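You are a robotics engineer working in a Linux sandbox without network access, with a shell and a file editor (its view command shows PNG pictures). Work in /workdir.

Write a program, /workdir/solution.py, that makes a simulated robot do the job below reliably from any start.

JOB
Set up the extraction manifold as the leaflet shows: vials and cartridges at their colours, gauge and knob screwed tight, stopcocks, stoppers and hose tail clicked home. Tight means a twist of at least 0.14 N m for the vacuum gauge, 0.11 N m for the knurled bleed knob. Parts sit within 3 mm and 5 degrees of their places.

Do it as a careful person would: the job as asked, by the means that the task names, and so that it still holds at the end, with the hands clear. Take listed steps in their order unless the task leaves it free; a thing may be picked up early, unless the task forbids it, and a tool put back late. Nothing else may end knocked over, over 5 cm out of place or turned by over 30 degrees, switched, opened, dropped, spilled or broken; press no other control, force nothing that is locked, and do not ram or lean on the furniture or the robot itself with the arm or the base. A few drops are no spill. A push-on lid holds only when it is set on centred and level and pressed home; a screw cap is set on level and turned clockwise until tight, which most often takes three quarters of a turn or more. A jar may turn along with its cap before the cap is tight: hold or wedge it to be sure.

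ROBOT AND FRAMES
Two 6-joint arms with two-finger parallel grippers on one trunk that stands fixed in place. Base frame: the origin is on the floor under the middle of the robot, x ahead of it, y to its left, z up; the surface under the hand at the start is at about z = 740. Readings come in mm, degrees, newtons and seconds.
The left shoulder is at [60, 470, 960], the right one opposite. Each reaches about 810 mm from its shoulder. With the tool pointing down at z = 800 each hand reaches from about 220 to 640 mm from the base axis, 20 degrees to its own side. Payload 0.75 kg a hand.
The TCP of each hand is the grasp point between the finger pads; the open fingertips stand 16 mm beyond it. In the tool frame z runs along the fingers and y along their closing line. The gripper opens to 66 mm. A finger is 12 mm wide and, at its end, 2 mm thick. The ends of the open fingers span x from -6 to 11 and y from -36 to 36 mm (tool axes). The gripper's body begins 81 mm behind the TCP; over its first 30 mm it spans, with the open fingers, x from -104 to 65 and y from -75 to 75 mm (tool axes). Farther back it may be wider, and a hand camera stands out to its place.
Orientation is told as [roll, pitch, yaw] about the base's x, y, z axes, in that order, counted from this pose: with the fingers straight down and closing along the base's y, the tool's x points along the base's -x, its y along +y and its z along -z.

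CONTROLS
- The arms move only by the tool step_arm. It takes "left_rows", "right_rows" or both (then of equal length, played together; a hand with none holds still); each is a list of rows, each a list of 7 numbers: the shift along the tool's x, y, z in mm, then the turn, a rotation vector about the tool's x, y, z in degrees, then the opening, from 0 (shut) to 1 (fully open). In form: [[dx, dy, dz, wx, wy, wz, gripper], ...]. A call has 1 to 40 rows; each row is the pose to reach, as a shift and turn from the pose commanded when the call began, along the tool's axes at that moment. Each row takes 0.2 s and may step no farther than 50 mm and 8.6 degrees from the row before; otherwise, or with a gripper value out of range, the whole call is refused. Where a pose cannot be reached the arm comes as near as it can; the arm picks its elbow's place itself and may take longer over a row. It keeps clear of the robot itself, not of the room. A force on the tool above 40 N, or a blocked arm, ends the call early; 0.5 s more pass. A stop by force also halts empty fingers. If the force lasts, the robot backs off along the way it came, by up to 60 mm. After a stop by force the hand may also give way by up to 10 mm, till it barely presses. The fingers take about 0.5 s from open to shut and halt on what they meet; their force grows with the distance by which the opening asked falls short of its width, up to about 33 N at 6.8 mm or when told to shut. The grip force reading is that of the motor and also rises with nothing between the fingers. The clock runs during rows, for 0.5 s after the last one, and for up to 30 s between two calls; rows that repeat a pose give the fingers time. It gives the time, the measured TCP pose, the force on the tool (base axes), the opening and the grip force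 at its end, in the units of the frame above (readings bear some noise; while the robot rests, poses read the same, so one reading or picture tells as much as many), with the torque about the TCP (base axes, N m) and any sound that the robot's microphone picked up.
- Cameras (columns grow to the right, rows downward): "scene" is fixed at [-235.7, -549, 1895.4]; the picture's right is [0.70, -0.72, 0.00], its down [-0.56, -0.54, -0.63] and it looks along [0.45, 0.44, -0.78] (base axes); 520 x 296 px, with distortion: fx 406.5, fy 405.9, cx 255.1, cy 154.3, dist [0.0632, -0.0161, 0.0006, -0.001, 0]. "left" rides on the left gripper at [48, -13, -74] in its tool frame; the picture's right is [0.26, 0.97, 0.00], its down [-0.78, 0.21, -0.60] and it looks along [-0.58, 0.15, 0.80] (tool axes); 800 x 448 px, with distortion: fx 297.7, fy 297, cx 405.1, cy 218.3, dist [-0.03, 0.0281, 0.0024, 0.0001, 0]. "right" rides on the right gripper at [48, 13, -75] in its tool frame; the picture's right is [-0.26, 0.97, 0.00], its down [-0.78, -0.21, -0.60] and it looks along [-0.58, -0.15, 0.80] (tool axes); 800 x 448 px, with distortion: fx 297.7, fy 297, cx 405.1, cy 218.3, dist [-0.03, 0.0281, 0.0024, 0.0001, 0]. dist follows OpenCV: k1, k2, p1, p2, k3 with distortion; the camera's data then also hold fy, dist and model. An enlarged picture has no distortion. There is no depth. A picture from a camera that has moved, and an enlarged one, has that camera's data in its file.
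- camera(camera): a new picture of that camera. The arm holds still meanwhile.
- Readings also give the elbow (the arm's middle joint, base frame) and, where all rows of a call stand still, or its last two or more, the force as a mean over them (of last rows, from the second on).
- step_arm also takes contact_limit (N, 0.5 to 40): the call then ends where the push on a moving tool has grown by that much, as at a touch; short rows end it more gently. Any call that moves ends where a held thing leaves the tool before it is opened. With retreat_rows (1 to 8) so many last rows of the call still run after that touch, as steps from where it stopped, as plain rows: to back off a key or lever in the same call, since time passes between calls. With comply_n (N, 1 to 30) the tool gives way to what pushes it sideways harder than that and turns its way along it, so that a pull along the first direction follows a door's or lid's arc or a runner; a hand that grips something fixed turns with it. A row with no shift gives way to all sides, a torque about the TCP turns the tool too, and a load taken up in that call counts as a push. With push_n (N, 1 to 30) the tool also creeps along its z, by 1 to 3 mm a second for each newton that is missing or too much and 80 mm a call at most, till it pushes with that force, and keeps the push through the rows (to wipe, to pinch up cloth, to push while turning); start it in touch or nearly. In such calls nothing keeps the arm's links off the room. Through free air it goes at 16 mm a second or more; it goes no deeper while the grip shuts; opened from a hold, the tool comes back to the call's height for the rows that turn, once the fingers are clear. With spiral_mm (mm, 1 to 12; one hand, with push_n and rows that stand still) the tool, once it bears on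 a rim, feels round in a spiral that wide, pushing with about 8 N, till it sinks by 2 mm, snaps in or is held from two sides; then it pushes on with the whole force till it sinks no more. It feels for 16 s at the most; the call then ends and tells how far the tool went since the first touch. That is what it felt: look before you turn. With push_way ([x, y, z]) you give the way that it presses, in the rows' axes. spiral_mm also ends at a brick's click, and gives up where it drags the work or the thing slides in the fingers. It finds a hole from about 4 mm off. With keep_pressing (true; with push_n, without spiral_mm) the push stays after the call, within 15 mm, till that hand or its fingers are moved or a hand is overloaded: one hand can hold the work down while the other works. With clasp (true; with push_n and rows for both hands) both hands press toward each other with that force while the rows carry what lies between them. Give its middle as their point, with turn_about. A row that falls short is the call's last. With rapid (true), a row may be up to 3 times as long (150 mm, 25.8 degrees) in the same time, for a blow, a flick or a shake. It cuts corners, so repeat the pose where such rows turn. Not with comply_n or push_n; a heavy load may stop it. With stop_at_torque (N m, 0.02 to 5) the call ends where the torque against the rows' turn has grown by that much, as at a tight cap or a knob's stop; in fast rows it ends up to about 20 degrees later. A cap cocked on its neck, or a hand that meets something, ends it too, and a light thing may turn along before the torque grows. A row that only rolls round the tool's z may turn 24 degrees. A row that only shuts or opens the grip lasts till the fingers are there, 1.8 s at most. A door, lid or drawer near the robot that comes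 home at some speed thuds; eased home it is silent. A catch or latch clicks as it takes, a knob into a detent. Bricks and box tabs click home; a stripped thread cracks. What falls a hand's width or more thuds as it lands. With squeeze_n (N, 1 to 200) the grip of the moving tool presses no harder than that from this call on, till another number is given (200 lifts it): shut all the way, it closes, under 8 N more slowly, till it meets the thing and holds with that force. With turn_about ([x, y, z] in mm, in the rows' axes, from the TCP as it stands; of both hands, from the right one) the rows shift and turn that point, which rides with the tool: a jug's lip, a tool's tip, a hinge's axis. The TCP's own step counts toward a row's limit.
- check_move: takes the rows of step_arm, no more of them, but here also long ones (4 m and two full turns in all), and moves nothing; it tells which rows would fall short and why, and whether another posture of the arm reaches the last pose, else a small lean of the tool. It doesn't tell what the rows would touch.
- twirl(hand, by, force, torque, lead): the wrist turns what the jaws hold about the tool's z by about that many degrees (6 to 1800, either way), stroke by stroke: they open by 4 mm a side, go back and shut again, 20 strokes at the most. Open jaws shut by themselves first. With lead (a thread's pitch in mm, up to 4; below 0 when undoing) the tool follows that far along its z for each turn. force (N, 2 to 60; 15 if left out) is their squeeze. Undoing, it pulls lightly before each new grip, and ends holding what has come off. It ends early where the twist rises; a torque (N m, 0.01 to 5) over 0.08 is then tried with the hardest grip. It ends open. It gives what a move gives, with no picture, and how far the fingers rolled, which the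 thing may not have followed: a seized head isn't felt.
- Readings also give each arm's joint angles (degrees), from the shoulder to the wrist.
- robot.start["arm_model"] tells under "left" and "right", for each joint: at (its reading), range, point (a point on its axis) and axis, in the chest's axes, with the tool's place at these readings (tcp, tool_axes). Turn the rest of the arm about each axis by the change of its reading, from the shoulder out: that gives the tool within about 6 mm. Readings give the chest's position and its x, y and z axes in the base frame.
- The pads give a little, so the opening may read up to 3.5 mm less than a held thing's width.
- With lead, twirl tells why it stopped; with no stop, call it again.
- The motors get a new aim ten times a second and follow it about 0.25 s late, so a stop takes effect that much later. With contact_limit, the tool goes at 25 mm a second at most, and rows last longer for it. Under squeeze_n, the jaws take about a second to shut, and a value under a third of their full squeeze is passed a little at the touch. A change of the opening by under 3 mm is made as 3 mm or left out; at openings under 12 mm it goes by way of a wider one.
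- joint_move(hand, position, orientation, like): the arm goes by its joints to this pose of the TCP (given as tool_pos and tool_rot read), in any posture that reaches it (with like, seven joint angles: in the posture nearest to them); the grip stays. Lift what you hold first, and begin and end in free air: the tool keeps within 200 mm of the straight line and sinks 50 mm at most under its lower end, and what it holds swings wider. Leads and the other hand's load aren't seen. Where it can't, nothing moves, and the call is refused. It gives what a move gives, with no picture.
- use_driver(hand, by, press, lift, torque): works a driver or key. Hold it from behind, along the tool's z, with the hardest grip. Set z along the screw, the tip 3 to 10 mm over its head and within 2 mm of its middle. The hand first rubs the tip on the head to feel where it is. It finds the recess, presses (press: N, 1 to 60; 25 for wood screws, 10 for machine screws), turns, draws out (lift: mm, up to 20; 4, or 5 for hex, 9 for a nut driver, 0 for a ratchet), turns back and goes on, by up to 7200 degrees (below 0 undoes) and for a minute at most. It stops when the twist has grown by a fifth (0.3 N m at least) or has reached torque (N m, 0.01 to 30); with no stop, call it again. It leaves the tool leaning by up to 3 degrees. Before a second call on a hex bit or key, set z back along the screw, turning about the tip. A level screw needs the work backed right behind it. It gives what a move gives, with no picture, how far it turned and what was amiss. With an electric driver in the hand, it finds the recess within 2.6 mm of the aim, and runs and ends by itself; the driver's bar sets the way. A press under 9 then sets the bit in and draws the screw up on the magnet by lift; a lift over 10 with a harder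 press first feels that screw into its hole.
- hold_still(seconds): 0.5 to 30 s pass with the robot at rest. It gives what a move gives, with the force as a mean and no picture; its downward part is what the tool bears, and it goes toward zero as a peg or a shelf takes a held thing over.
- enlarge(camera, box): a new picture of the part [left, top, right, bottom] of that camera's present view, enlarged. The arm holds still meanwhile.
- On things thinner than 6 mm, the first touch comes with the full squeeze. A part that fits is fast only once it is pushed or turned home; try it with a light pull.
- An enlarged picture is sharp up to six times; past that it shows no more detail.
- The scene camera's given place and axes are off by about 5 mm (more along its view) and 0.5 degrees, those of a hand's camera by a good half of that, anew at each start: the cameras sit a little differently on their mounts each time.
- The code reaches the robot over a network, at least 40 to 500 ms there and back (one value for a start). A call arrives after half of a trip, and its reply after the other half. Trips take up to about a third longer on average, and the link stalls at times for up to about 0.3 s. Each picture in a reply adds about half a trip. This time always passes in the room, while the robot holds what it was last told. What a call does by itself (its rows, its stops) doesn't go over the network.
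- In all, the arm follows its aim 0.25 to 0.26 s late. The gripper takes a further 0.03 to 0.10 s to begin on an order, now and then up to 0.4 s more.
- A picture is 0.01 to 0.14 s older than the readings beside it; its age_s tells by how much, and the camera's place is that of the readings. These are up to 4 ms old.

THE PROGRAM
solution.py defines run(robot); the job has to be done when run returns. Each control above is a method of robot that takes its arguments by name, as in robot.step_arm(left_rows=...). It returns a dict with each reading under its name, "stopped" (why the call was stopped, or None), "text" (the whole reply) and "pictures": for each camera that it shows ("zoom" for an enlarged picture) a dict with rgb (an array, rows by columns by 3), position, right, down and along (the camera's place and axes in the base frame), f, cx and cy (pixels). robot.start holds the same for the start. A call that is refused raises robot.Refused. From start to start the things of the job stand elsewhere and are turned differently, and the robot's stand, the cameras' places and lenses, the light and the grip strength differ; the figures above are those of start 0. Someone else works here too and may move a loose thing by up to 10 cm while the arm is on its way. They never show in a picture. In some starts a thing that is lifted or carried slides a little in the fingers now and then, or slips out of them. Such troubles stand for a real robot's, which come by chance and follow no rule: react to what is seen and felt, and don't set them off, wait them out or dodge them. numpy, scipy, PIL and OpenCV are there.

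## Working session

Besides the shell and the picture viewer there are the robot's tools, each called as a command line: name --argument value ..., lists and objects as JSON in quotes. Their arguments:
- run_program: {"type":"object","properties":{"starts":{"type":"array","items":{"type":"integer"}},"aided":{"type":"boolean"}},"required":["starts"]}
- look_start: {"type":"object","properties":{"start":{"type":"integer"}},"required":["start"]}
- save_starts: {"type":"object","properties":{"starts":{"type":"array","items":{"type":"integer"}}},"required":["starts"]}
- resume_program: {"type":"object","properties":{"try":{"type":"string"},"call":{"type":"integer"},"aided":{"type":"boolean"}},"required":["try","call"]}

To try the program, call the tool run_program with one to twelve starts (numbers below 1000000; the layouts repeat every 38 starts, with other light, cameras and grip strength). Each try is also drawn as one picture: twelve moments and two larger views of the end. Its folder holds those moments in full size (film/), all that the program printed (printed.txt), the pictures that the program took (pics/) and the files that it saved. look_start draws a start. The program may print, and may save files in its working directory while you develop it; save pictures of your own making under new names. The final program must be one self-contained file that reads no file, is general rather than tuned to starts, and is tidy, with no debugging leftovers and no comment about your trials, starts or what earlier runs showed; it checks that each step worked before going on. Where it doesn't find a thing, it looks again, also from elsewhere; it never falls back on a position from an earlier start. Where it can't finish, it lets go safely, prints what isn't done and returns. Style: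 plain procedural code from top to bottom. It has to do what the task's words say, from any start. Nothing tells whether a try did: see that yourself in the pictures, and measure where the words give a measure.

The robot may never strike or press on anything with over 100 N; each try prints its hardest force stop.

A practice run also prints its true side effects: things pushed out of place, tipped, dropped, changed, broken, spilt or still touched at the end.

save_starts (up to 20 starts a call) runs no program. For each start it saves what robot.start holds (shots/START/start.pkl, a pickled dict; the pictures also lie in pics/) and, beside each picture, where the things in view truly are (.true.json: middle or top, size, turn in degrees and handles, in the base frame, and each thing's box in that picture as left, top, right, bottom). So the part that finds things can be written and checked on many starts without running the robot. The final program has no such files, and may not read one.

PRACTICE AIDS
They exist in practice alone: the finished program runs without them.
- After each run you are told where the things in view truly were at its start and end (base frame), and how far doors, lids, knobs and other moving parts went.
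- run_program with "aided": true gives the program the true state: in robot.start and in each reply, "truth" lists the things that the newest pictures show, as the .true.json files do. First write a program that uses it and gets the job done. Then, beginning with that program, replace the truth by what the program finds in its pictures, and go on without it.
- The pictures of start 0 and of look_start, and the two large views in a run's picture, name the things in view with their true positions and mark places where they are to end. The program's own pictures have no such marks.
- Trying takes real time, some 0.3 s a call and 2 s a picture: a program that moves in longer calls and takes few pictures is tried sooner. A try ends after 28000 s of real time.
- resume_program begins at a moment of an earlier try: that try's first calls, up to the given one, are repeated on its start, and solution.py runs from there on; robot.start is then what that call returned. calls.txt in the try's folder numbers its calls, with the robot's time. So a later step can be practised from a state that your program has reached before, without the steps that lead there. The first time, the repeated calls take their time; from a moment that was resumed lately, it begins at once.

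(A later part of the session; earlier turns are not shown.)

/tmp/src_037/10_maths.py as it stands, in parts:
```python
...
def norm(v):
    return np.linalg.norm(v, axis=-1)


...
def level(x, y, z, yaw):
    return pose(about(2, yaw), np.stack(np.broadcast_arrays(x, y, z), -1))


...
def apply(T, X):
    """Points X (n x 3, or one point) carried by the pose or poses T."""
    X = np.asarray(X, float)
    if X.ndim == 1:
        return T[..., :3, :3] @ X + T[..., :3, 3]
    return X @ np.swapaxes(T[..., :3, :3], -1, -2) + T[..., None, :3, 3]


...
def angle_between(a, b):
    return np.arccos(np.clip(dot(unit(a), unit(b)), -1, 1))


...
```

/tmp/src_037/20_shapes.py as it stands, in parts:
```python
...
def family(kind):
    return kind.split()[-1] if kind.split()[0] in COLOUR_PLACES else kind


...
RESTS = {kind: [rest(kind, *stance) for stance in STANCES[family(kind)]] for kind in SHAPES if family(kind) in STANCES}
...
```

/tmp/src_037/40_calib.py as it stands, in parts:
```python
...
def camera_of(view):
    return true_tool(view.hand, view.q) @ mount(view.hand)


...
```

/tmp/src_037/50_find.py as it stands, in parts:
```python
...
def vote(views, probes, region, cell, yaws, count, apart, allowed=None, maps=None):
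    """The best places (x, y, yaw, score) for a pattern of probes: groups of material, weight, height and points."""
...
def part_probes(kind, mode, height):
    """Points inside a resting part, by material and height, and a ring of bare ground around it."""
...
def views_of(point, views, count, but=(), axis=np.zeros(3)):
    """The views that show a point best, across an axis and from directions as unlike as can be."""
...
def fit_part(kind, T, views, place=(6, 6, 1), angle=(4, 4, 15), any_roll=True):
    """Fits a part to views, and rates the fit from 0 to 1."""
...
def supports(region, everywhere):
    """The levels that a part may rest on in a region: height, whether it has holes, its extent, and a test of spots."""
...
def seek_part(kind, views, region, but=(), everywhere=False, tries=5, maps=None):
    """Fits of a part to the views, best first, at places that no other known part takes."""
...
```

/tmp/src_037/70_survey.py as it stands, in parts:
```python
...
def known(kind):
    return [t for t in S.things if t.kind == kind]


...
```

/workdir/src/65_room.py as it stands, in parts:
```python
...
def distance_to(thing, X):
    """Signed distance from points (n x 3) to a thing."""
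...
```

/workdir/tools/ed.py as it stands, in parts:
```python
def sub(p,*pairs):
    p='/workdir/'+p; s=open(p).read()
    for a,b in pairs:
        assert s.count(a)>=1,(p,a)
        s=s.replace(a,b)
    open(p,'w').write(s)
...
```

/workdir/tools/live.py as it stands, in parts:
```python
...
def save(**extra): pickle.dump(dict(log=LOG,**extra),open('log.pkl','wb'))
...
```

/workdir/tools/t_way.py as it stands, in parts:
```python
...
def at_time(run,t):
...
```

```bash
cd /workdir; cat src/70_survey.py | sed -n 1,240p
```

```text
# ------------------------------------------------------------------ looking about

CLEAR_RAY = unit([0, -.42, 1])  # a line of sight, in the camera's frame, that passes well over the fingertips


def take_view(hand, points, zoom):
    """A new picture from a hand's camera, enlarged up to so many times about one or more points."""
    uv = pixels(S.lens[hand], apply(inv(tool(hand) @ mount(hand)), np.atleast_2d(points)))
    zoom = min(zoom, *(.72 * PICTURE / (np.ptp(uv, axis=0) + 1)))
    if zoom < 1.15:
        picture = S.robot.camera(camera=hand)["pictures"][hand]
    else:
        size = PICTURE / zoom
        corner = np.clip((uv.min(0) + uv.max(0) - size) / 2, 0, PICTURE - size)
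        picture = S.robot.enlarge(camera=hand, box=np.r_[corner, corner + size].astype(int).tolist())["pictures"]["zoom"]
    return make_view(hand, picture, S.q[hand], S.width[hand])


def viewpoints(hand, point, distances, steepest=50, count=500, but=()):
    """Joint angles from which the camera has a free sight of a point, and the directions that it looks in."""
    steep = steepest * DEG * np.sqrt(S.random.uniform(0, 1, count))
    R = (about(2, S.random.uniform(-np.pi, np.pi, count)) @ about(1, steep) @ about(2, S.random.uniform(-np.pi, np.pi, count))
         @ TOOL_DOWN @ swing(mount(hand)[:3, :3] @ CLEAR_RAY, EZ))
    sight = R @ mount(hand)[:3, :3] @ CLEAR_RAY
    eye = point - sight * S.random.uniform(*distances, count)[:, None]
    q = joints_for(hand, pose(R, eye - R @ mount(hand)[:3, 3]))
    good = np.flatnonzero((leeway(q) > 4 * DEG) & (abs(q[:, 3]) < 110 * DEG))
    if len(good):
        line = np.linspace(point - 25 * sight[good], eye[good], 30, axis=1)
        good = good[(room_at(hand, q[good]) > 30) & (clearance(line, 0, obstacles(*S.unknown, *but)) > 4)]
    return q[good], sight[good]


def effort(hand, q):
    return (abs(q - S.q[hand]) * [2, 2, 1.5, 1, 1, .7]).max(-1)


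def got_to(hand, q):
    try:
        travel(hand, q, dwell=1)
    except Trouble:
        note("!!", sys.exc_info()[1])
        return False
    return True


def view_point(hand, point, distances, zoom, unlike=(), steepest=50, but=(), best=0):
    """Looks at a point from a handy place, in a direction unlike those given. None if the arm can't."""
    q, sight = viewpoints(hand, point, distances, steepest, but=but)
    cost = effort(hand, q) + (5 if best else 1.5) * abs(angle_between(sight, -EZ) - best * DEG)
    for earlier in unlike:
        cost = cost + 8 * np.maximum(40 * DEG - angle_between(sight, earlier), 0)
    for k in cost.argsort()[:3]:
        if got_to(hand, q[k]):
            view = take_view(hand, point, zoom)
            view.sight = sight[k]
            return view


def table_gain(views):
    """The factors that turn the table's colour in these views into the usual one."""
    colours = []
    for view in views:
        spots = np.c_[lattice(300, 700, 30, 60, (430, 250 * SIDE[view.hand])), np.full(1800, TABLE)]
        uv = pixels(view, apply(inv(camera_of(view)), spots))
        colours.append(sample(view.rgb, uv)[look_up(view.hidden, uv, 1) == 0] + 1.)
    colours = np.vstack(colours)
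    colours = colours[colours.sum(1) > np.percentile(colours.sum(1), 35)]
    blueness = colours[:, 2] / colours[:, 0]
    return TABLE_TINT / np.median(colours[blueness > np.percentile(blueness, 45)], 0)


def sight_fingers(hand):
    """Tells from the open fingertips how the camera sits on the hand."""
    view = take_view(hand, apply(tool(hand), [2, 0, 12]), 2.6)
    view.hidden = view.blank
    blades = [finger(side, view.width)[0] for side in (-1, 1)]
    fit = fit_shape([view], [mount(hand)], blades, np.eye(4), spread(np.eye(4), 6, .3), (60, 30, 12, 6, 3, 2))
    if fit.share > .65:
        note_sighting(view, None, inv(mount(hand)) @ fit.T, fit.firmness)
        calibrate()
    return fit.share > .65


def settle(plate, T, height=TABLE, exact=True):
    """Notes that a plate has come to rest in a new place."""
    plate.T = level(*T[:2, 3], height, yaw_of(T))
    plate.stay = Record(T=plate.T, height=height, slack=spread(plate.T, [100, 100, .3 if exact else 2], [.1, .1, 50] if exact else [1, 1, 50]))


def seek_plate(kind, view, region, height=TABLE, heading=None):
    """The best fit of a plate to one view, or None; with a heading, the plate is known to be turned about so."""
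    camera = camera_of(view)
    probes = [(stuff, weight, z + height, points) for stuff, weight, z, points in PATTERNS[kind]]
    fits = []
    yaws = np.arange(72) * 5 * DEG if heading is None else heading + np.arange(-4, 5) * 2 * DEG
    for x, y, yaw, score in vote([view], probes, region, 4, yaws, 2, 40):
        for half_turn in (0, np.pi) if kind == "tray" and heading is None else (0,):
            if score > .7:
                T = level(x, y, height, yaw + half_turn)
                fits.append(fit_shape([view], [camera], SHAPES[kind], T, spread(T, [15, 15, 30], 4), (14, 9, 5, 3, 2)))
    others = [t for t in S.things if t.kind in PLATES and t.kind != kind and t.T[2, 3] > height - 30 and not t.home]
    fits = [f for f in fits if f.counts[0] > 50 and f.share > (.7 if kind in ("cover", "carrier") else .55)
            and abs(f.T[2, 3] - height) < 30 and all(norm(f.T[:2, 3] - t.T[:2, 3]) > 70 for t in others)]
    return max(fits, key=lambda f: f.share * f.counts[0] ** .3, default=None)


def record(view, plate, fit):
    note_sighting(view, plate, inv(camera_of(view)) @ fit.T, fit.firmness)
    calibrate()
    for thing in S.things:
        if thing.kind in PLATES:
            thing.T = thing.stay.T


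def sight_plate(view, plate):
    """Finds a known plate in a view and calibrates with it; tells whether it was seen."""
    wide = not S.calibrated
    fit = fit_shape([view], [camera_of(view)], plate.shape, plate.T, spread(plate.T, 12, 3), (20, 12, 6, 3, 2) if wide else (8, 4, 2))
    if fit.share < .55 and fit.counts[0] > 50:
        fit = seek_plate(plate.kind, view, plate.T[:2, 3] + [[-120], [120]], plate.stay.height, yaw_of(plate.T)) or fit
    seen = fit.share > .55 and fit.counts[0] > 50 and norm(gap(plate.T, fit.T)[3:]) < 9 * DEG
    if seen:
        record(view, plate, fit)
    note("sight", view.hand, plate.kind, fit.share, fit.counts[0], S.sightings[-1].misfit, gap(plate.T, fit.T) * [1, 1, 1, 57, 57, 57])
    return seen


def new_thing(kind):
    return Record(kind=kind, shape=SHAPES[kind], home=None, tried=[], turned=0., tamped=0, trued=0, shoves=0,
                  sure=False, doubted=False, fast=False, handle_seen=False)


def known(kind):
    return [t for t in S.things if t.kind == kind]


def middle_of(thing):
    return apply(thing.T, thing.shape[0].middle + [0, 0, thing.shape[0].half[2]] if thing.kind in PLATES else [0, 0, HEIGHT[thing.kind] / 2])


def find_plates():
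    """Overlooks the bench from high up till the four plates are found."""
    spots = {"left": [(420, 560), (430, 200), (600, 450), (300, 450), (480, 0), (450, 750)],
             "right": [(400, -200), (450, 50), (500, -350), (350, -80), (450, 200), (300, -300)]}
    for hand in HANDS:
        views = [view_point(hand, np.array([*spot, TABLE]), (430, 480), 1, steepest=25) for spot in spots[hand][:2]]
        learn_colours(hand, table_gain([v for v in views if v]))
        for spot in spots[hand]:
            if sight_fingers(hand):
                break
            view_point(hand, np.array([*spot, TABLE]), (300, 400), 1, steepest=25)
        S.views += [v for v in views if v]
    for attempt in range(12):
        for kind in PLATES:
            if not known(kind):
                fits = [(seek_plate(kind, v, BENCH), v) for v in S.views[-4 if attempt == 0 else -2:]]
                fits = [(fit, v) for fit, v in fits if fit]
                if fits:
                    fit, view = max(fits, key=lambda f: f[0].share * f[0].counts[0] ** .3)
                    plate = new_thing(kind)
                    settle(plate, fit.T)
                    S.things.append(plate)
                    note("found", kind, attempt, view.hand, fit.share, fit.counts, fit.T[:3, 3], yaw_of(fit.T) / DEG)
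                    record(view, plate, fit)
        if all(known(kind) for kind in PLATES):
            return
        for hand in HANDS:
            spot = spots[hand][(attempt + 2) % 6]
            S.views.append(view_point(hand, np.array([*spot, TABLE]), (330, 480), 1, steepest=30) or S.views[-1])
    raise Trouble("not found: " + ", ".join(kind for kind in PLATES if not known(kind)))


def calibrate_arm(hand, count):
    """Looks at the plates from many postures, each as unlike the earlier ones as can be."""
    plates = [t for t in S.things if t.kind in PLATES]
    choices = [(plate, q) for plate in plates
               for q in viewpoints(hand, middle_of(plate), (190, 300), 50, 400, [plate])[0][:80]]
    if not choices:
        return
    angles = np.array([q for _, q in choices]) * [1.5, 1.5, 1.5, 1, 1, .6]
    picks = [int(effort(hand, np.array([q for _, q in choices])).argmin())]
    while len(picks) < count:
        taken = np.array([sum(choices[k][0] is plate for k in picks) for plate, _ in choices])
        picks.append(int((norm(angles[:, None] - angles[picks]).min(1) / (1 + .3 * taken)).argmax()))
    while picks:
        plate, q = choices[picks.pop(int(np.argmin([effort(hand, choices[k][1]) for k in picks])))]
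        if got_to(hand, q):
            S.views.append(take_view(hand, middle_of(plate), 1.6))
            sight_plate(S.views[-1], plate)


def link_arms():
    """Has each hand look at a plate on the other's side, till both have often enough seen the same."""
    for hand, kind in 2 * (3 * [("right", "chamber")] + 3 * [("left", "tray")]):
        counts = [[sum(s.plate is plate and s.hand == h and s.misfit < 8 for s in S.sightings) for h in HANDS] for plate in S.things]
        if np.min(counts, 1).sum() >= 4:
            return
        plate = known(kind)[0]
        activate(hand)
        view = view_point(hand, middle_of(plate), (240, 400), 1.25, [camera_of(v)[:3, 2] for v in S.views[-2:]], 60, [plate])
        if view:
            S.views.append(view)
            sight_plate(view, plate)


def recalibrate():
    """Goes through all views again, now that it is known well where each plate should show in them."""
    fingers = [s for s in S.sightings if not s.plate]
    plates = [t for t in S.things if t.kind in PLATES]

    def fits(plate, T, reaches):
        for view in S.views:
            camera = camera_of(view)
            X = apply(inv(camera), middle_of(plate))
            if 60 < X[2] < 450 and not look_up(view.hidden, pixels(view, X[None]), 1)[0]:
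                yield view, fit_shape([view], [camera], plate.shape, T, spread(T, 8, 2), reaches)

    tray = known("tray")[0]
    settle(tray, max((tray.T, tray.T @ level(0, 0, 0, np.pi)), key=lambda T: sum(f.share for _, f in fits(tray, T, (8, 4, 2)))))
    for reaches in ((16, 9, 5, 3, 2), (6, 3, 2)):
        S.sightings = list(fingers)
        for plate in plates:
            for view, fit in fits(plate, plate.T, reaches):
                if fit.share > .63 and fit.counts[0] > 80:
                    note_sighting(view, plate, inv(camera_of(view)) @ fit.T, fit.firmness)
        calibrate(5)
        for plate in plates:
            plate.T = plate.stay.T
        note("misfit", len(S.sightings), np.percentile([s.misfit for s in S.sightings], [50, 80, 100]))


PARKING = {hand: np.array([270., 560 * SIDE[hand], 1080]) for hand in HANDS}


def park(hand):
    travel(hand, joints_for(hand, pose(about(2, SIDE[hand] * .5) @ TOOL_DOWN, PARKING[hand])), dwell=0)
```

```bash
cd /workdir; sed -n 95,237p src/50_find.py; cat tools/t_way.py | head -30; python - <<'E'
import pickle
D=pickle.load(open('runs/044_start206/log.pkl','rb'))
print([(v['n'],round(v['t'])) for v in D['views'] if 1826<v['t']<2115])
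E
```

```text
def within(thing, spots, margin):
    """Which spots (... x 2) lie over a thing, or within the margin of it."""
    X = np.vstack([p.points for p in thing.shape])
    X = X @ (level(0, 0, 0, -yaw_of(thing.T)) @ thing.T)[:3, :3].T
    local = (spots - thing.T[:2, 3]) @ about(2, yaw_of(thing.T))[:2, :2]
    return ((local > X.min(0)[:2] - margin) & (local < X.max(0)[:2] + margin)).all(-1)


def views_of(point, views, count, but=(), axis=np.zeros(3)):
    """The views that show a point best, across an axis and from directions as unlike as can be."""
    rated = []
    for view in views:
        camera = camera_of(view)
        X = apply(inv(camera), point)
        around = pixels(view, X + np.c_[CIRCLE[::6] * 12, np.zeros(6)])
        if X[2] > 50 and not look_up(view.hidden, around, 1).any():
            line = np.linspace(point, camera[:3, 3], 40)[3:]
            if all(distance_to(t, line).min() > 2 for t in S.things if not any(t is b for b in but)):
                sight = unit(point - camera[:3, 3])
                rated.append([min(view.f / norm(X), 5) ** .7 * (1.02 - dot(sight, axis) ** 2), sight, view])
    chosen, best = [], max([r[0] for r in rated], default=0)
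    rated = [r for r in rated if r[0] > .25 * best]
    while rated and len(chosen) < count:
        _, sight, view = rated.pop(int(np.argmax([r[0] for r in rated])))
        chosen.append(view)
        for r in rated:
            r[0] *= min(1, .4 + angle_between(r[1], sight))
    return chosen


def agreement(view, T, shape):
    """How well the colours inside a shape's outline suit its materials, each of which counts alike."""
    labels, outlines = paint(view, T, shape)
    v, u = np.nonzero(labels)
    shown = view.hidden[v, u] == 0
    stuffs = np.array([0] + [STUFF[o[0]] for o in outlines])[labels[v, u]][shown]
    codes = colour_codes(view.rgb[v, u][shown])
    marks = []
    for k in set(stuffs) - {STUFF["clear"]}:
        suited = suits(view.hand, codes[stuffs == k], k, STUFF["ground"])
        if list(STUFF)[k] in COLOUR_PLACES:  # a label may hide a part of the band
            suited = np.sort(suited)[len(suited) // 3:]
        marks.append((min(1, 4 * (stuffs == k).mean()), suited.mean()))
    marks.append((max(0, .8 - sum(w for w, _ in marks)), .6))
    return sum(w * m for w, m in marks) / sum(w for w, _ in marks)


HANDLE = np.array([(x, y, z) for x in (-1.2, 1.2) for y in (-11.3, -12.8) for z in (11, 15, 19, 23, 25)])


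def find_handle(views, cameras, T):
    """The turn about its axis that puts a stopcock's handle where the views show it, and how plainly they show it."""
    rolls = np.arange(-36, 36) * 5 * DEG
    poses, shown = T @ pose(about(2, rolls)), 0
    for view, camera in zip(views, cameras):
        orange = look_up(material_map(view, "orange"), pixels(view, apply(inv(camera) @ poses, HANDLE)), 0)
        sight = unit(apply(inv(poses), camera[:3, 3])[:, None] - HANDLE)
        line = HANDLE + sight * np.arange(4, 40, 3)[:, None, None, None]
        behind = ((norm(line[..., :2]) < 6.3) & (line[..., 2] < 38)).any(0)
        shown = shown + np.where(behind | (orange == 0), 0, orange / 255 - .3).mean(1)
    best = (shown - .06 * abs(rolls)).argmax()
    return rolls[best], shown[best]


def with_handle(fitter, views, cameras, kind, T):
    """The fit that a fitter gives from the pose T; for a stopcock, begun anew if the handle shows elsewhere."""
    fit = fitter(T)
    if kind == "stopcock":
        roll, shown = find_handle(views, cameras, fit.T)
        if abs(roll) > 11 * DEG:
            fit = fitter(T @ pose(about(2, roll + gap(T, fit.T)[5])))
            roll, shown = find_handle(views, cameras, fit.T)
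        side_on = all(abs(unit(apply(inv(fit.T), camera[:3, 3]) - HANDLE.mean(0))[0]) > .66 for camera in cameras)
        if side_on and abs(gap(T, fit.T)[5]) < 20 * DEG:  # from the side, a small turn of the handle can't be told
            fit.T = fit.T @ pose(about(2, -gap(T, fit.T)[5]))
        fit.handle_seen = shown > .25 and abs(roll) < 11 * DEG and not side_on
        note("  handle", roll / DEG, shown, np.sqrt(np.linalg.inv(fit.firmness + np.diag([1, 1, 1, 1e3, 1e3, 1]))[5, 5]) / DEG)
    return fit


def fit_part(kind, T, views, place=(6, 6, 1), angle=(4, 4, 15), any_roll=True):
    """Fits a part to views, and rates the fit from 0 to 1."""
    cameras = [camera_of(v) for v in views]
    middle = EZ * HEIGHT[kind] / 2
    scale = max(v.f / norm(apply(T, middle) - C[:3, 3]) for v, C in zip(views, cameras))
    first = np.clip(np.max(place) * scale, 4, 40)
    reaches = np.geomspace(first, 2, 2 + int(np.log2(first / 2)))

    def fitter(start):
        return fit_shape(views, cameras, SHAPES[kind], start, spread(start, place, angle, middle), reaches, .5)

    fit = with_handle(fitter, views, cameras, kind, T) if any_roll else fitter(T)
    colours = np.mean([agreement(v, inv(C) @ fit.T, SHAPES[kind]) for v, C in zip(views, cameras)])
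    fit.rating = fit.share * np.clip(.4 + colours, 0, 1)
    return fit


def supports(region, everywhere):
    """The levels that a part may rest on in a region: height, whether it has holes, its extent, and a test of spots."""
    plates = [t for t in S.things if t.kind in PLATES or t.kind == "leaflet"]
    tops = {"tray": TRAY_TOP, **({"cover": COVER_TOP, "chamber": BLOCK_TOP} if everywhere else {})}
    levels = [(TABLE, False, region, lambda spots: ~np.any([within(t, spots, 0) for t in plates], 0))]
    for t in plates:
        low, high = bounds(t)
        extent = np.array([np.maximum(low[:2] - 4, region[0]), np.minimum(high[:2] + 4, region[1])])
        if t.kind in tops and (extent[1] > extent[0] + 4).all():
            levels.append((t.T[2, 3] + tops[t.kind], t.kind == "tray", extent, lambda spots, t=t: within(t, spots, 2)))
    return levels


def seek_part(kind, views, region, but=(), everywhere=False, tries=5, maps=None):
    """Fits of a part to the views, best first, at places that no other known part takes."""
    others = [t for t in S.things if t.kind in RESTS and not any(t is b for b in but)]
    guesses, maps = [], {} if maps is None else maps
    for height, holed, extent, over in supports(region, everywhere):
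        spots = np.indices(np.ceil((extent[1] - extent[0]) / 2).astype(int)).T * 2 + extent[0]
        allowed = over(spots) & ~np.any([np.zeros(spots.shape[:2], bool), *[within(t, spots, 3) for t in others]], 0)
        for mode in RESTS[kind]:
            if holed or not mode.sunk:
                yaws = [0] if mode.round else np.arange(24) * 15 * DEG
                for x, y, yaw, score in vote(views, part_probes(kind, mode, height), extent, 2, yaws, PART_COUNTS[kind] + 2, 20, allowed, maps):
                    guesses.append((score, mode, height, x, y, yaw))
    places, fits = [], []
    for score, mode, height, x, y, yaw in sorted(guesses, key=lambda g: -g[0]):
        first = next((p for p in places if np.hypot(p[0] - x, p[1] - y) < 20), None)
        if first is None and len(places) < tries:
            first = x, y, score
            places.append(first)
        if first is None or score < max(.45, first[2] - .3):
            continue
        start = level(x, y, height, yaw) @ mode.T
        shown = views_of(apply(start, [0, 0, HEIGHT[kind] / 2]), views, 3, but, start[:3, 2] * (HEIGHT[kind] > 50))
        for half_turn in (0,) if mode.round or family(kind) not in ("hose tail", "stopper", "knob") else (0, np.pi):
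            if shown:
                start = level(x, y, height, yaw + half_turn) @ mode.T
                fit = fit_part(kind, start, shown, any_roll=False)
                fit.rating *= np.exp(-(angle_between(fit.T[2, :3], start[2, :3]) / .4) ** 2)
                fit.rating *= .85 if mode.name == "inverted" else 1
                fit.mode, fit.height, fit.views = mode, height, shown
                fits.append(fit)
    return sorted(fits, key=lambda f: -f.rating)
"""dev: t_way.py RUN t : state at the last view before time t; why no way to the carrier's place"""
import sys; sys.path.insert(0,'/workdir/tools')
from lib import *
def at_time(run,t):
    D,V=restore(run,[]); v=[v for v in V if v.t<=t+.5][-1]
    r=[l[2] for l in D['log'][:v.call] if 'left_joint angles' in l[2]][-1]; take_readings(r)
    byk={}
    for k,T in v.T.values(): byk.setdefault(k,[]).append(T)
    things=[]
    for k,Ts in byk.items():
        for j,T in enumerate(Ts):
            old=known(k); th=old[j] if j<len(old) else new_thing(k); th.T=T; things.append(th)
    S.things=things; S.held=dict.fromkeys(HANDS)
    if v.held:
        th=min(known(v.held[0]),key=lambda t:norm((t.T-tool(v.hand)@v.held[1])[:3,3]))
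        S.held[v.hand]=Record(thing=th,grip=v.held[1],planned=v.held[1],radius=S.width[v.hand]/2)
    return D,V,v
if __name__=='__main__':
    D,V,v=at_time(sys.argv[1],float(sys.argv[2])); hand=v.hand; held=S.held[hand]
    goal=seats()[2][0][1]; q=joints_for(hand,shift(0,0,goal.lift)@pose_at(goal)@inv(held.grip))
    print('start',S.q[hand]/DEG,tool(hand)[:3,3],'goal',q/DEG,true_tool(hand,q)[:3,3])
    print(room_at(hand,np.array([S.q[hand],q])))
    for h in (50,110,180,260):
        a=raised(hand,S.q[hand],h); b=raised(hand,q,h); print(h,a/DEG,true_tool(hand,a)[:3,3],b/DEG,true_tool(hand,b)[:3,3])
        for x,y in ((S.q[hand],a),(a,b),(b,q)): print('   ',room_at(hand,np.linspace(x,y,12)))
    t=time.time()
    try: print([find_way(hand,q,S.width[hand],m) for m in (22,12,5)])
    except Trouble as e: print(e)
    print(time.time()-t)
[(178, 1844), (179, 1847), (180, 1851), (181, 1856), (182, 1863), (183, 1867), (184, 1871), (185, 1874), (186, 1881), (187, 1885), (188, 1889), (189, 1894), (190, 1898), (191, 1902), (192, 1905), (193, 1912), (194, 1917), (195, 1921), (196, 1926), (197, 1938), (198, 1944), (199, 1949), (200, 1954), (201, 1958), (202, 1961), (203, 1971), (204, 1974), (205, 1981), (206, 1989), (207, 1994), (208, 2007), (209, 2014), (210, 2019), (211, 2024), (212, 2027), (213, 2030), (214, 2042), (215, 2046), (216, 2049), (217, 2053), (218, 2057), (219, 2065), (220, 2071), (221, 2076), (222, 2080), (223, 2083), (224, 2087), (225, 2097), (226, 2101), (227, 2105), (228, 2109), (229, 2113)]
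```

```bash
cd /workdir; python - <<'E'
from PIL import Image
ns=[178,179,180,188,189,190,191,225,226]
W,H=520,291
M=Image.new('RGB',(W*3,H*3))
for i,n in enumerate(ns):
    M.paste(Image.fromarray(__import__('cv2').imread(f'runs/044_start206/views/{n}.png',-1)[...,:3]).resize((W,H)),((i%3)*W,(i//3)*H))
M.save('v/m206.png')
E
grep -n "RESTS\b" src/20_shapes.py | head; sed -n '/^def rest/,/^PLATES\|^PART_COUNTS/p' src/20_shapes.py | head -60; grep -n "COVER_TOP\|PORT_TOP" src/20_shapes.py | head -5; sed -n 1,94p src/50_find.py
```

```text
157:RESTS = {kind: [rest(kind, *stance) for stance in STANCES[family(kind)]] for kind in SHAPES if family(kind) in STANCES}
158:PART_COUNTS = {kind: {"stopcock": 4, "stopper": 2}.get(kind, 1) for kind in RESTS}
def rest(kind, name, tilt, roll=0., sunk=0.):
    """A way for a part to rest: its pose over the spot below its middle, with its top leaning toward x."""
    R = about(1, tilt * DEG) @ about(2, roll * DEG)
    X = np.vstack([p.points for p in SHAPES[kind]]) @ R.T
    middle = R @ [0, 0, HEIGHT[kind] / 2]
    return Record(name=name, T=pose(R, [-middle[0], -middle[1], -X[:, 2].min() - sunk]), sunk=sunk,
                  round=tilt in (0, 180) and kind != "stopcock")


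def family(kind):
    return kind.split()[-1] if kind.split()[0] in COLOUR_PLACES else kind


PLATES = ("chamber", "tray", "cover", "carrier")
69:TRAY_TOP, BLOCK_TOP, RIM, COVER_TOP, COVER_UNDERSIDE, PORT_TOP, CARRIER_TOP = 18., 40., 115., 38., 26., 48., 42.
92:    "cover": [bevelled("white", 240, 110, COVER_UNDERSIDE, COVER_TOP, 1.8), *colour_squares(26, 24, -36, COVER_TOP + .1),
93:              drum("black", (11.9, COVER_TOP + .2), (11.9, 61.5), (9.5, 64)),
94:              *[drum("hole", (2.6, COVER_TOP + 8.7), at=at) for at in [*PORTS.values(), *SPARE_PORTS]],
95:              *[drum(None, (6, COVER_TOP), (6, PORT_TOP), at=at) for at in [*PORTS.values(), *SPARE_PORTS]],


# ------------------------------------------------------------------ finding things

BENCH = np.array([[150., -560.], [850., 950.]])


def material_map(view, stuff):
    """For each pixel, how much it looks like a material, from 1 to 255; 0 where the fingers are."""
    if stuff not in view.maps:
        likeness, k, smooth = S.likeness[view.hand], STUFF[stuff], cv2.blur(view.rgb, (3, 3))
        if stuff == "clear":
            contrast = cv2.morphologyEx(smooth[..., 1], cv2.MORPH_GRADIENT, np.ones((5, 5), np.uint8))
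            looks = np.clip((contrast * np.float32(S.gain[view.hand][1]) - 10) * 10, 0, 255).astype(np.uint8)
        elif stuff in ("table", "ground"):
            looks = likeness[k][colour_codes(smooth)]
        else:
            looks = cv2.subtract(likeness[k], likeness[AROUND[k]]).ravel()[colour_codes(smooth)]
        view.maps = {stuff: np.maximum(looks, 1) * (view.hidden == 0)}
    return view.maps[stuff]


def slant(view, z, corner, cell, size):
    """For each spot of a level map, the sine of the angle at which the view looks down on it, from the vertical."""
    x, y, height = np.float32(camera_of(view)[:3, 3] - [*corner, z])
    aside = (cell * np.arange(size[0], dtype="f") - x) ** 2 + ((cell * np.arange(size[1], dtype="f") - y) ** 2)[:, None]
    return np.sqrt(aside / (aside + height ** 2))


def layer_map(views, stuff, z, corner, cell, size):
    """A map of the level plane at height z: how much each spot looks like the material, over the views that see it."""
    total, seen = np.zeros(size[::-1], np.float32), np.zeros(size[::-1], np.float32)
    for view in views:
        plane = (inv(camera_of(view)) @ [[cell, 0, corner[0]], [0, cell, corner[1]], [0, 0, z], [0, 0, 1]])[:3]
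        lens = np.array([[view.f, 0, view.centre[0]], [0, view.f, view.centre[1]], [0, 0, 1]])
        layer = cv2.warpPerspective(material_map(view, stuff), lens @ plane, size,
                                    flags=cv2.INTER_NEAREST | cv2.WARP_INVERSE_MAP)
        slope = plane[2].astype(np.float32)
        depth = slope[0] * np.arange(size[0], dtype="f") + (slope[1] * np.arange(size[1], dtype="f") + slope[2])[:, None]
        weight = ((layer > 0) & (depth > 40) & (depth < 800)) * np.minimum(np.float32(view.f) / np.maximum(depth, 40), 2)
        if stuff in COLOUR_PLACES and z > TABLE + 44:
            weight *= .01 + slant(view, z, corner, cell, size) ** 4
        total += weight * layer
        seen += weight
    return total / (255 * (seen + .03)), seen


def vote(views, probes, region, cell, yaws, count, apart, allowed=None, maps=None):
    """The best places (x, y, yaw, score) for a pattern of probes: groups of material, weight, height and points."""
    margin = int(max(72, *[norm(np.array(p[3])).max() for p in probes]) / cell) + 2
    inner = np.ceil((region[1] - region[0]) / cell).astype(int)
    size, maps = tuple(int(n) for n in inner + 2 * margin), {} if maps is None else maps
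    for stuff, _, z, _ in probes:
        if (stuff, z, size) not in maps:
            maps[stuff, z, size] = layer_map(views, stuff, z, region[0] - margin * cell, cell, size)[0].astype(np.float16)
    layers = [np.float32(maps[stuff, z, size]) * np.float32(weight / len(points)) for stuff, weight, z, points in probes]
    best, best_yaw = np.full(inner[::-1], -9., np.float32), np.zeros(inner[::-1], np.float32)
    for yaw in yaws:
        score = np.zeros_like(best)
        for layer, probe in zip(layers, probes):
            for i, j in np.rint(np.array(probe[3]) @ about(2, yaw)[:2, :2].T / cell).astype(int) + margin:
                score += layer[j:j + inner[1], i:i + inner[0]]
        best_yaw[score > best] = yaw
        np.maximum(best, score, out=best)
    if allowed is not None:
        best[~allowed] = -9
    places = []
    for _ in range(count):
        j, i = np.unravel_index(best.argmax(), best.shape)
        places.append((*(region[0] + cell * np.array([i, j])), float(best_yaw[j, i]), float(best[j, i])))
        cv2.circle(best, (int(i), int(j)), int(apart / cell), -9., -1)
    return places


def part_probes(kind, mode, height):
    """Points inside a resting part, by material and height, and a ring of bare ground around it."""
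    shape = [p for p in SHAPES[kind] if p.solid and (p.stuff != "clear" or kind == "hose tail")]
    groups = {}
    for p in shape:
        core = np.linspace(p.low, p.high, 2 * int(1 + p.half[2] / 3) + 1)[1::2]
        across = np.r_[[[0, 0]], CIRCLE[::9] * .6 * p.half[0]] if p.half[0] > 7 else np.zeros((1, 2))
        for x, y, z in apply(mode.T, [(*(p.middle[:2] + at), z) for z in core for at in across]):
            if z > 0:
                groups.setdefault(p.stuff, {}).setdefault(round(z / 6) * 6 + height, []).append((x, y))
    if kind == "gauge" and mode.name == "upright":
        groups = {"pale": {height + 36: CIRCLE[::6] * 14}, "black": {height + 24: CIRCLE[::3] * 21}}
    telling = "orange" if kind == "stopcock" else next(iter(groups))
    weights = {stuff: 1 if len(groups) == 1 else .8 if stuff == telling else .3 for stuff in groups}
    probes = [(stuff, weights[stuff] * len(points) / sum(map(len, layers.values())), z, np.array(points))
              for stuff, layers in groups.items() for z, points in layers.items()]
    X = apply(mode.T, np.vstack([p.points for p in shape]))
    ring = CIRCLE[::3] * ((X.max(0) - X.min(0))[:2] / 2 + 9) + (X.max(0) + X.min(0))[:2] / 2
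    return probes + [("ground", .4, height, ring)] + [(stuff, -weight, round(X[:, 2].mean() / 6) * 6 + height, ring * 1.15)
                                                      for stuff, weight in weights.items()]
```

View /workdir/v/m206.png

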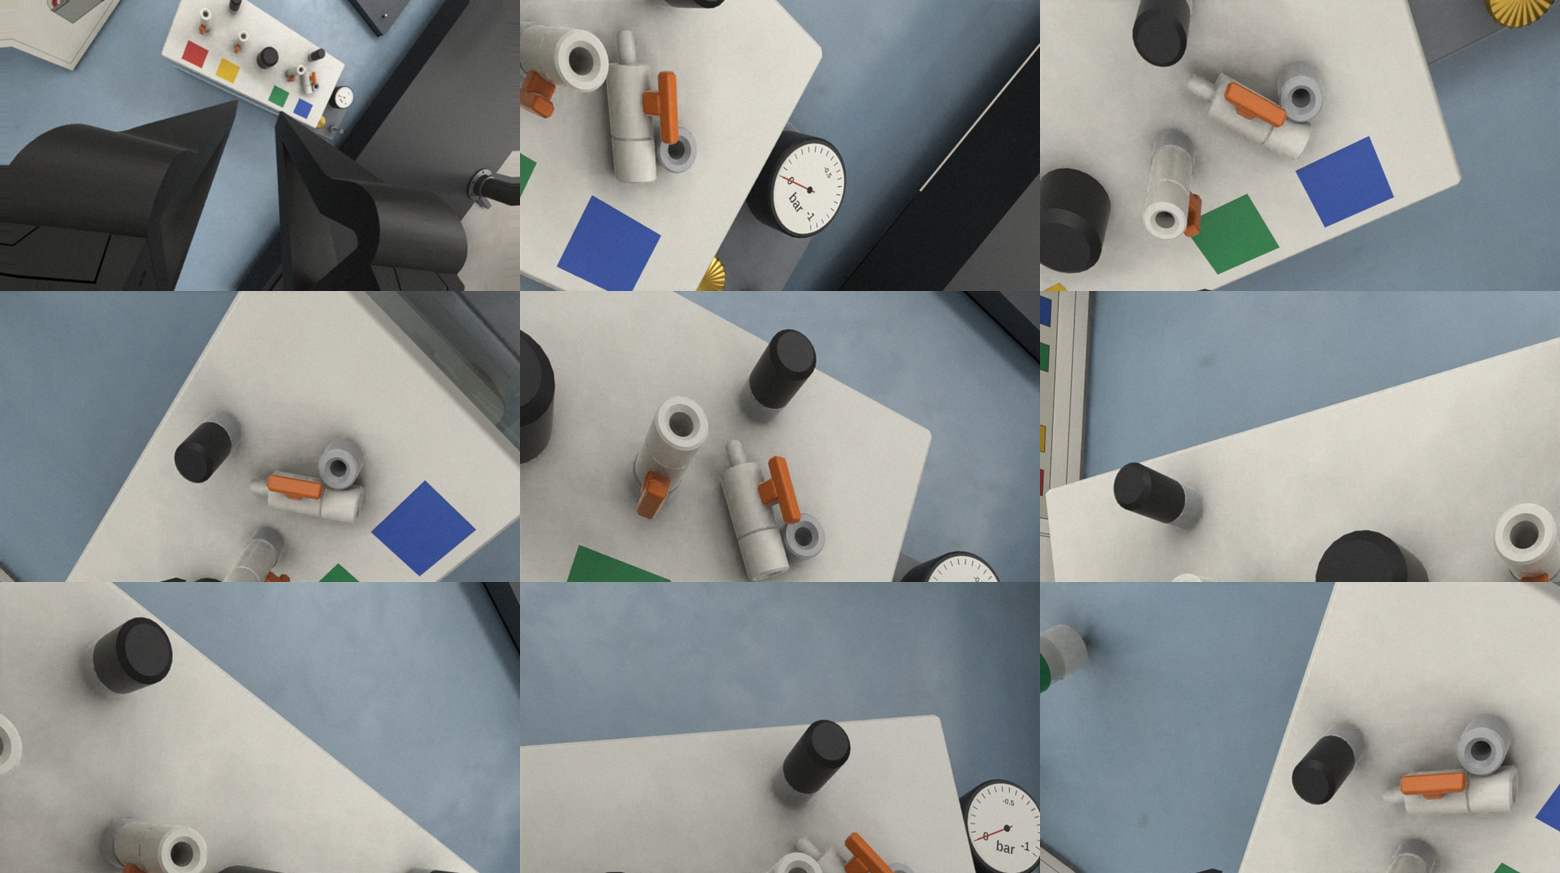

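```bash
cd /workdir; sed -n 146,158p src/20_shapes.py | cut -c1-220; grep -n '"stopcock":' -A3 src/20_shapes.py | head -8 | cut -c1-200; grep -n "RESTS\[" src/*.py | cut -c1-160; cat > /tmp/t10.py <<'E'
import sys; sys.path.insert(0,'/workdir/tools')
from t_way import *
import lib
np.set_printoptions(precision=2,suppress=True,linewidth=170)
D,V,v=at_time('044_start206',1895); S.held=dict.fromkeys(HANDS); S.cramped=0
VV={x.n:x for x in V}
print(len(known('stopcock')),[t.T[:3,3] for t in known('stopcock')])
for ns,pt in (((179,180),(358,114)),((188,189),(375,101)),(tuple(range(181,185)),None),(tuple(range(181,188)),None)):
    views=[VV[n] for n in ns]; t=time.time()
    region=np.array(pt)+np.array([[-36],[36]]) if pt else np.array([358,114])+np.array([[-130],[130]])
    fits=seek_part('stopcock',views,region,[],True,2 if pt else 8)
    print(ns,round(time.time()-t,1))
    for f in fits[:4]: print('  ',f.mode.name,round(f.rating,2),round(f.share,2),apply(f.T,[0,0,19]),f.T[:3,2],f.T[2,1])
E
python /tmp/t10.py
```

```text
PLATES = ("chamber", "tray", "cover", "carrier")
HEIGHT = {kind: max(p.high for p in shape) for kind, shape in SHAPES.items()}
STANCES = {
    "vial": [("upright", 0), ("lying", 90)],
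    "cartridge": [("upright", 0), ("plugged", 0, 0, 10), ("lying", 88.3), ("inverted", 180)],
    "stopcock": [("plugged", 0, 0, 8), ("lying", 90, 19), ("lying", 90, 161)],
    "stopper": [("plugged", 0, 0, 8), ("lying", 90), ("inverted", 180)],
    "gauge": [("upright", 0), ("inverted", 180), ("leaning", 50), ("lying", 90)],
    "knob": [("upright", 0), ("inverted", 180), ("lying", 90), ("leaning", 67)],
    "hose tail": [("upright", 0), ("lying", 90), ("leaning", 97)],
}
RESTS = {kind: [rest(kind, *stance) for stance in STANCES[family(kind)]] for kind in SHAPES if family(kind) in STANCES}
PART_COUNTS = {kind: {"stopcock": 4, "stopper": 2}.get(kind, 1) for kind in RESTS}
103:    "stopcock": [drum("milky", (6, 8), (6, 37.3), (5.2, 38.1)), spigot("milky", 8), bevelled("orange", 5.65, 6, 13.9, 20.35, .8, at=(0, -8.8)),
104-                 bevelled("orange", 4.1, 3.25, 9, 27, .6, at=(0, -12.23))],
105-    "stopper": [drum("black", (6.47, 8), (6.47, 24.45), (4.95, 26)), spigot("black", 8)],
106-    "hose tail": [drum("clear", (7.2, 0), (8, .8), (8, 13.6), (7.2, 14.4)), drum("clear", (4, 14.4), (4, 20.3)),
--
151:    "stopcock": [("plugged", 0, 0, 8), ("lying", 90, 19), ("lying", 90, 161)],
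152-    "stopper": [("plugged", 0, 0, 8), ("lying", 90), ("inverted", 180)],
153-    "gauge": [("upright", 0), ("inverted", 180), ("leaning", 50), ("lying", 90)],
src/50_find.py:214:        for mode in RESTS[kind]:
src/75_grips.py:145:             for mode in RESTS[thing.kind] if mode.sunk for x, y in TRAY_HOLES]
src/75_grips.py:165:    modes = [m for m in RESTS[thing.kind] if m.name in SET_DOWN[family(thing.kind)] + as_now]
3 [array([522.09, 155.66, 870.8 ]), array([401.91, 131.27, 871.97]), array([479.07, 147.11, 871.01])]Traceback (most recent call last):
  File "/tmp/t10.py", line 11, in <module>
    fits=seek_part('stopcock',views,region,[],True,2 if pt else 8)
  File "/workdir/src/50_find.py", line 217, in seek_part
    for x, y, yaw, score in vote(views, part_probes(kind, mode, height), extent, 2, yaws, PART_COUNTS[kind] + 2, 20, allowed, maps):
                            ~~~~^^^^^^^^^^^^^^^^^^^^^^^^^^^^^^^^^^^^^^^^^^^^^^^^^^^^^^^^^^^^^^^^^^^^^^^^^^^^^^^^^^^^^^^^^^^^^^^^^^^
  File "/workdir/src/50_find.py", line 55, in vote
    maps[stuff, z, size] = layer_map(views, stuff, z, region[0] - margin * cell, cell, size)[0].astype(np.float16)
                           ~~~~~~~~~^^^^^^^^^^^^^^^^^^^^^^^^^^^^^^^^^^^^^^^^^^^^^^^^^^^^^^^^
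  File "/workdir/src/50_find.py", line 36, in layer_map
    layer = cv2.warpPerspective(material_map(view, stuff), lens @ plane, size,
                                ~~~~~~~~~~~~^^^^^^^^^^^^^
  File "/workdir/src/50_find.py", line 11, in material_map
    likeness, k, smooth = S.likeness[view.hand], STUFF[stuff], cv2.blur(view.rgb, (3, 3))
                                                                        ^^^^^^^^
AttributeError: 'types.SimpleNamespace' object has no attribute 'rgb'
```

```bash
cd /workdir; grep -n "def restore" -A22 tools/lib.py | cut -c1-220
```

```text
73:def restore(run,only=None):
74-    D=pickle.load(open(f'/workdir/runs/{run}/log.pkl','rb')); S.__dict__.clear(); S.__dict__.update(D['state']); S.likeness={}; S.troubles=0
75-    for h in S.gain: learn_colours(h,S.gain[h])
76-    V=[]
77-    for d in D['views']:
78-        v=Record(**{k:x for k,x in d.items() if k not in('png','blank')}); v.maps={}; V.append(v)
79-        if 'png' in d: v.rgb=cv2.imdecode(d['png'],1); v.blank=np.unpackbits(d['blank']).reshape(448,800); v.hidden=finger_mask(v,(-1,1),3)
80-        elif only is None or v.n in only: im=cv2.imread(f'/workdir/runs/{run}/views/{v.n}.png',-1); v.rgb=im[...,:3].copy(); v.blank=im[...,3].copy(); v.hidden=finger_mask(v,(-1,1),3)
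81-    S.views=[V[k] for k in D['kept']]
82-    for t in S.things:
83-        t.shape=SHAPES[t.kind] if t.kind in SHAPES else t.shape
84-        for k,x in vars(new_thing(t.kind)).items(): vars(t).setdefault(k,x)
85-    return D,V
86-def report_cal(free=True,rows=True):
87-    if free:
88-        for t in S.things:
89-            if t.kind in PLATES: t.stay.slack=spread(t.T,[100,100,10],[.1,.1,50])
90-    calibrate(8)
91-    for h in HANDS: print(h,S.errors[h]*np.r_[[57.3]*9,1,1,1,[57.3]*3])
92-    print({t.kind:np.round(t.stay.T[2,3]-t.stay.height,1).item() for t in S.things if t.kind in PLATES})
93-    for s in S.sightings:
94-        if s.plate:
95-            m=gap(s.stay.T,true_tool(s.hand,s.q)@mount(s.hand)@s.seen); 
```

```bash
cd /workdir; cp -r src /tmp/src_044; python - <<'E'
import sys; sys.path.insert(0,'tools')
from ed import *
sub('src/20_shapes.py',('("lying", 90, 19), ("lying", 90, 161)],','("lying", 90, 19), ("lying", 90, 161), ("propped", 90, -45), ("propped", 90, 225)],'))
sub('src/50_find.py',('''            if holed or not mode.sunk:
''','''            if (holed or not mode.sunk) and (everywhere or mode.name != "propped"):
'''),
('''        for half_turn in (0,) if mode.round or family(kind) not in ("hose tail", "stopper", "knob") else (0, np.pi):
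''','''        propped, ends_alike = mode.name == "propped", not mode.round and kind in ("hose tail", "stopper", "knob")
        for half_turn in (0, np.pi) if propped or ends_alike else (0,):
'''),
('''                fit = fit_part(kind, start, shown, any_roll=False)
                fit.rating *= np.exp(-(angle_between(fit.T[2, :3], start[2, :3]) / .4) ** 2)
                fit.rating *= .85 if mode.name == "inverted" else 1
''','''                fit = fit_part(kind, start, shown, any_roll=propped)
                fit.rating *= np.exp(-((fit.T[2, 2] if propped else angle_between(fit.T[2, :3], start[2, :3])) / .4) ** 2)
                fit.rating *= .85 if mode.name in ("inverted", "propped") else 1
'''))
E
sed -i 's/^VV=.*/VV={x.n:x for x in V}\nfor n in range(178,192): v=VV[n]; im=cv2.imread(f"runs\/044_start206\/views\/{n}.png",-1); v.rgb=im[...,:3].copy(); v.blank=im[...,3].copy(); v.hidden=finger_mask(v,(-1,1),3)\nlib.ECHO[0]=False/' /tmp/t10.py
cat >> /tmp/t10.py <<'E'
views=[VV[179],VV[180]]
for mode in RESTS['stopcock'][1:]:
    print(mode.name,np.array(vote(views,part_probes('stopcock',mode,869.),np.array([[322,78],[394,150.]]),2,np.arange(24)*15*DEG,2,20)))
E
python /tmp/t10.py
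```

```text
3 [array([522.09, 155.66, 870.8 ]), array([401.91, 131.27, 871.97]), array([479.07, 147.11, 871.01])]
(179, 180) 0.3
(188, 189) 0.3
(181, 182, 183, 184) 1.1
   propped 0.4 0.47 [467.92 116.64 874.98] [ 0.02 -1.    0.03] 0.6743565009315616
   lying 0.39 0.39 [466.32 124.27 875.39] [ 0.1  -0.99  0.02] 0.3362543414692482
   propped 0.38 0.46 [467.89 118.46 874.98] [-0.01  1.   -0.06] 0.6127789552444225
   propped 0.36 0.43 [469.52 113.26 875.29] [-0.13  0.99 -0.  ] 0.8065817346294759
(181, 182, 183, 184, 185, 186, 187) 1.8
   propped 0.49 0.58 [377.   115.96 875.34] [ 0.03 -1.   -0.02] -0.7050987124885482
   propped 0.46 0.54 [377.84 115.01 875.36] [ 0.05  1.   -0.01] 0.13120386460355066
   propped 0.4 0.47 [467.92 116.64 874.98] [ 0.02 -1.    0.03] 0.6743565009315616
   lying 0.39 0.39 [466.32 124.27 875.39] [ 0.1  -0.99  0.02] 0.3362543414692482
lying [[324.   146.     4.71   0.51]
 [380.   118.     4.71   0.44]]
lying [[324.   146.     1.57   0.52]
 [382.   130.     2.09   0.44]]
propped [[376.   124.     5.5    0.75]
 [326.   146.     4.71   0.48]]
propped [[374.   126.     2.36   0.76]
 [328.   148.     1.57   0.49]]
```

```bash
cd /workdir; cat >> /tmp/t10.py <<'E'
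print([(t.kind,t.T[:3,3]) for t in S.things if norm(t.T[:2,3]-[376,124])<100], [u.shape for u in S.unknown][:0])
print([(s[0],s[2]) for s in supports(np.array([[322,78],[394,150.]]),True)])
mode=RESTS['stopcock'][3]; start=level(376,124,869,5.5)@mode.T; p=apply(start,[0,0,19]); print(p,len(views_of(p,views,3)))
for v in views:
    line=np.linspace(p,camera_of(v)[:3,3],40)[3:]; print([(t.kind,distance_to(t,line).min()) for t in S.things if distance_to(t,line).min()<8])
for ht in (0,np.pi):
  for mode in RESTS['stopcock'][3:]:
    f=fit_part('stopcock',level(376,124,869,5.5+ht)@mode.T,views); print(round(f.rating,2),round(f.share,2),apply(f.T,[0,0,19]),f.T[:3,2],f.T[2,1])
E
python /tmp/t10.py | tail -11
```

```text
[(740.0, array([[322.,  78.],
       [394., 150.]])), (np.float64(780.4274687057681), array([[322.,  78.],
       [394., 150.]])), (np.float64(869.0069457658911), array([[322.,  78.],
       [394., 150.]]))]
[375.96 124.04 874.99] 2
[]
[]
0.52 0.52 [375.58 123.87 875.31] [ 0.69 -0.72 -0.04] -0.7333677778639779
0.61 0.61 [374.89 123.   875.42] [ 0.73 -0.69 -0.01] -0.7938226441018615
0.86 0.86 [373.45 124.09 875.38] [-0.73  0.69 -0.  ] -0.8038000618055547
0.77 0.77 [374.16 124.61 875.27] [-0.69  0.73  0.02] -0.7594046410241077
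```

```bash
cd /workdir; cat >> /tmp/t10.py <<'E'
print('--')
print([(t.kind,t.T[:3,3]) for t in S.things if norm(t.T[:2,3]-[376,124])<100])
ov=lib.vote
def vv(*a):
    r=ov(*a); print(a[1][0][2],np.array(r[:2]).ravel()); return r
lib.vote=vv
lib.seek_part('stopcock',views,np.array([[322,78],[394,150.]]),[],True,2)
E
python /tmp/t10.py | sed -n '/^--/,$p'
```

```text
--
[('chamber', array([440.56, 139.05, 740.43])), ('cover', array([439.53, 138.94, 831.01])), ('carrier', array([439.82, 139.48, 749.66])), ('green vial', array([401.12, 130.57, 753.53])), ('blue vial', array([356.22, 122.41, 753.56])), ('stopcock', array([401.91, 131.27, 871.97])), ('stopper', array([386.06,  90.87, 871.46]))]
746.0 [322.    78.     4.19  -9.   322.    78.     4.19  -9.  ]
746.0 [322.    78.     0.79  -9.   322.    78.     0.79  -9.  ]
746.0 [322.    78.     3.67  -9.   322.    78.     3.67  -9.  ]
746.0 [322.    78.     0.52  -9.   322.    78.     0.52  -9.  ]
786.4274687057681 [344.    92.     5.24   0.86 324.    84.     2.88   0.8 ]
786.4274687057681 [342.    94.     2.09   0.85 384.   148.     6.02   0.83]
786.4274687057681 [340.   100.     5.5    0.84 328.    82.     2.62   0.81]
786.4274687057681 [330.    82.     5.76   0.86 340.   100.     2.36   0.84]
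875.0069457658911 [324.   146.     4.71   0.51 380.   118.     4.71   0.47]
875.0069457658911 [324.   146.     1.57   0.52 380.   120.     1.31   0.43]
875.0069457658911 [376.   124.     5.5    0.75 326.   146.     4.71   0.48]
875.0069457658911 [378.   124.     2.09   0.7  328.   148.     1.57   0.49]
```

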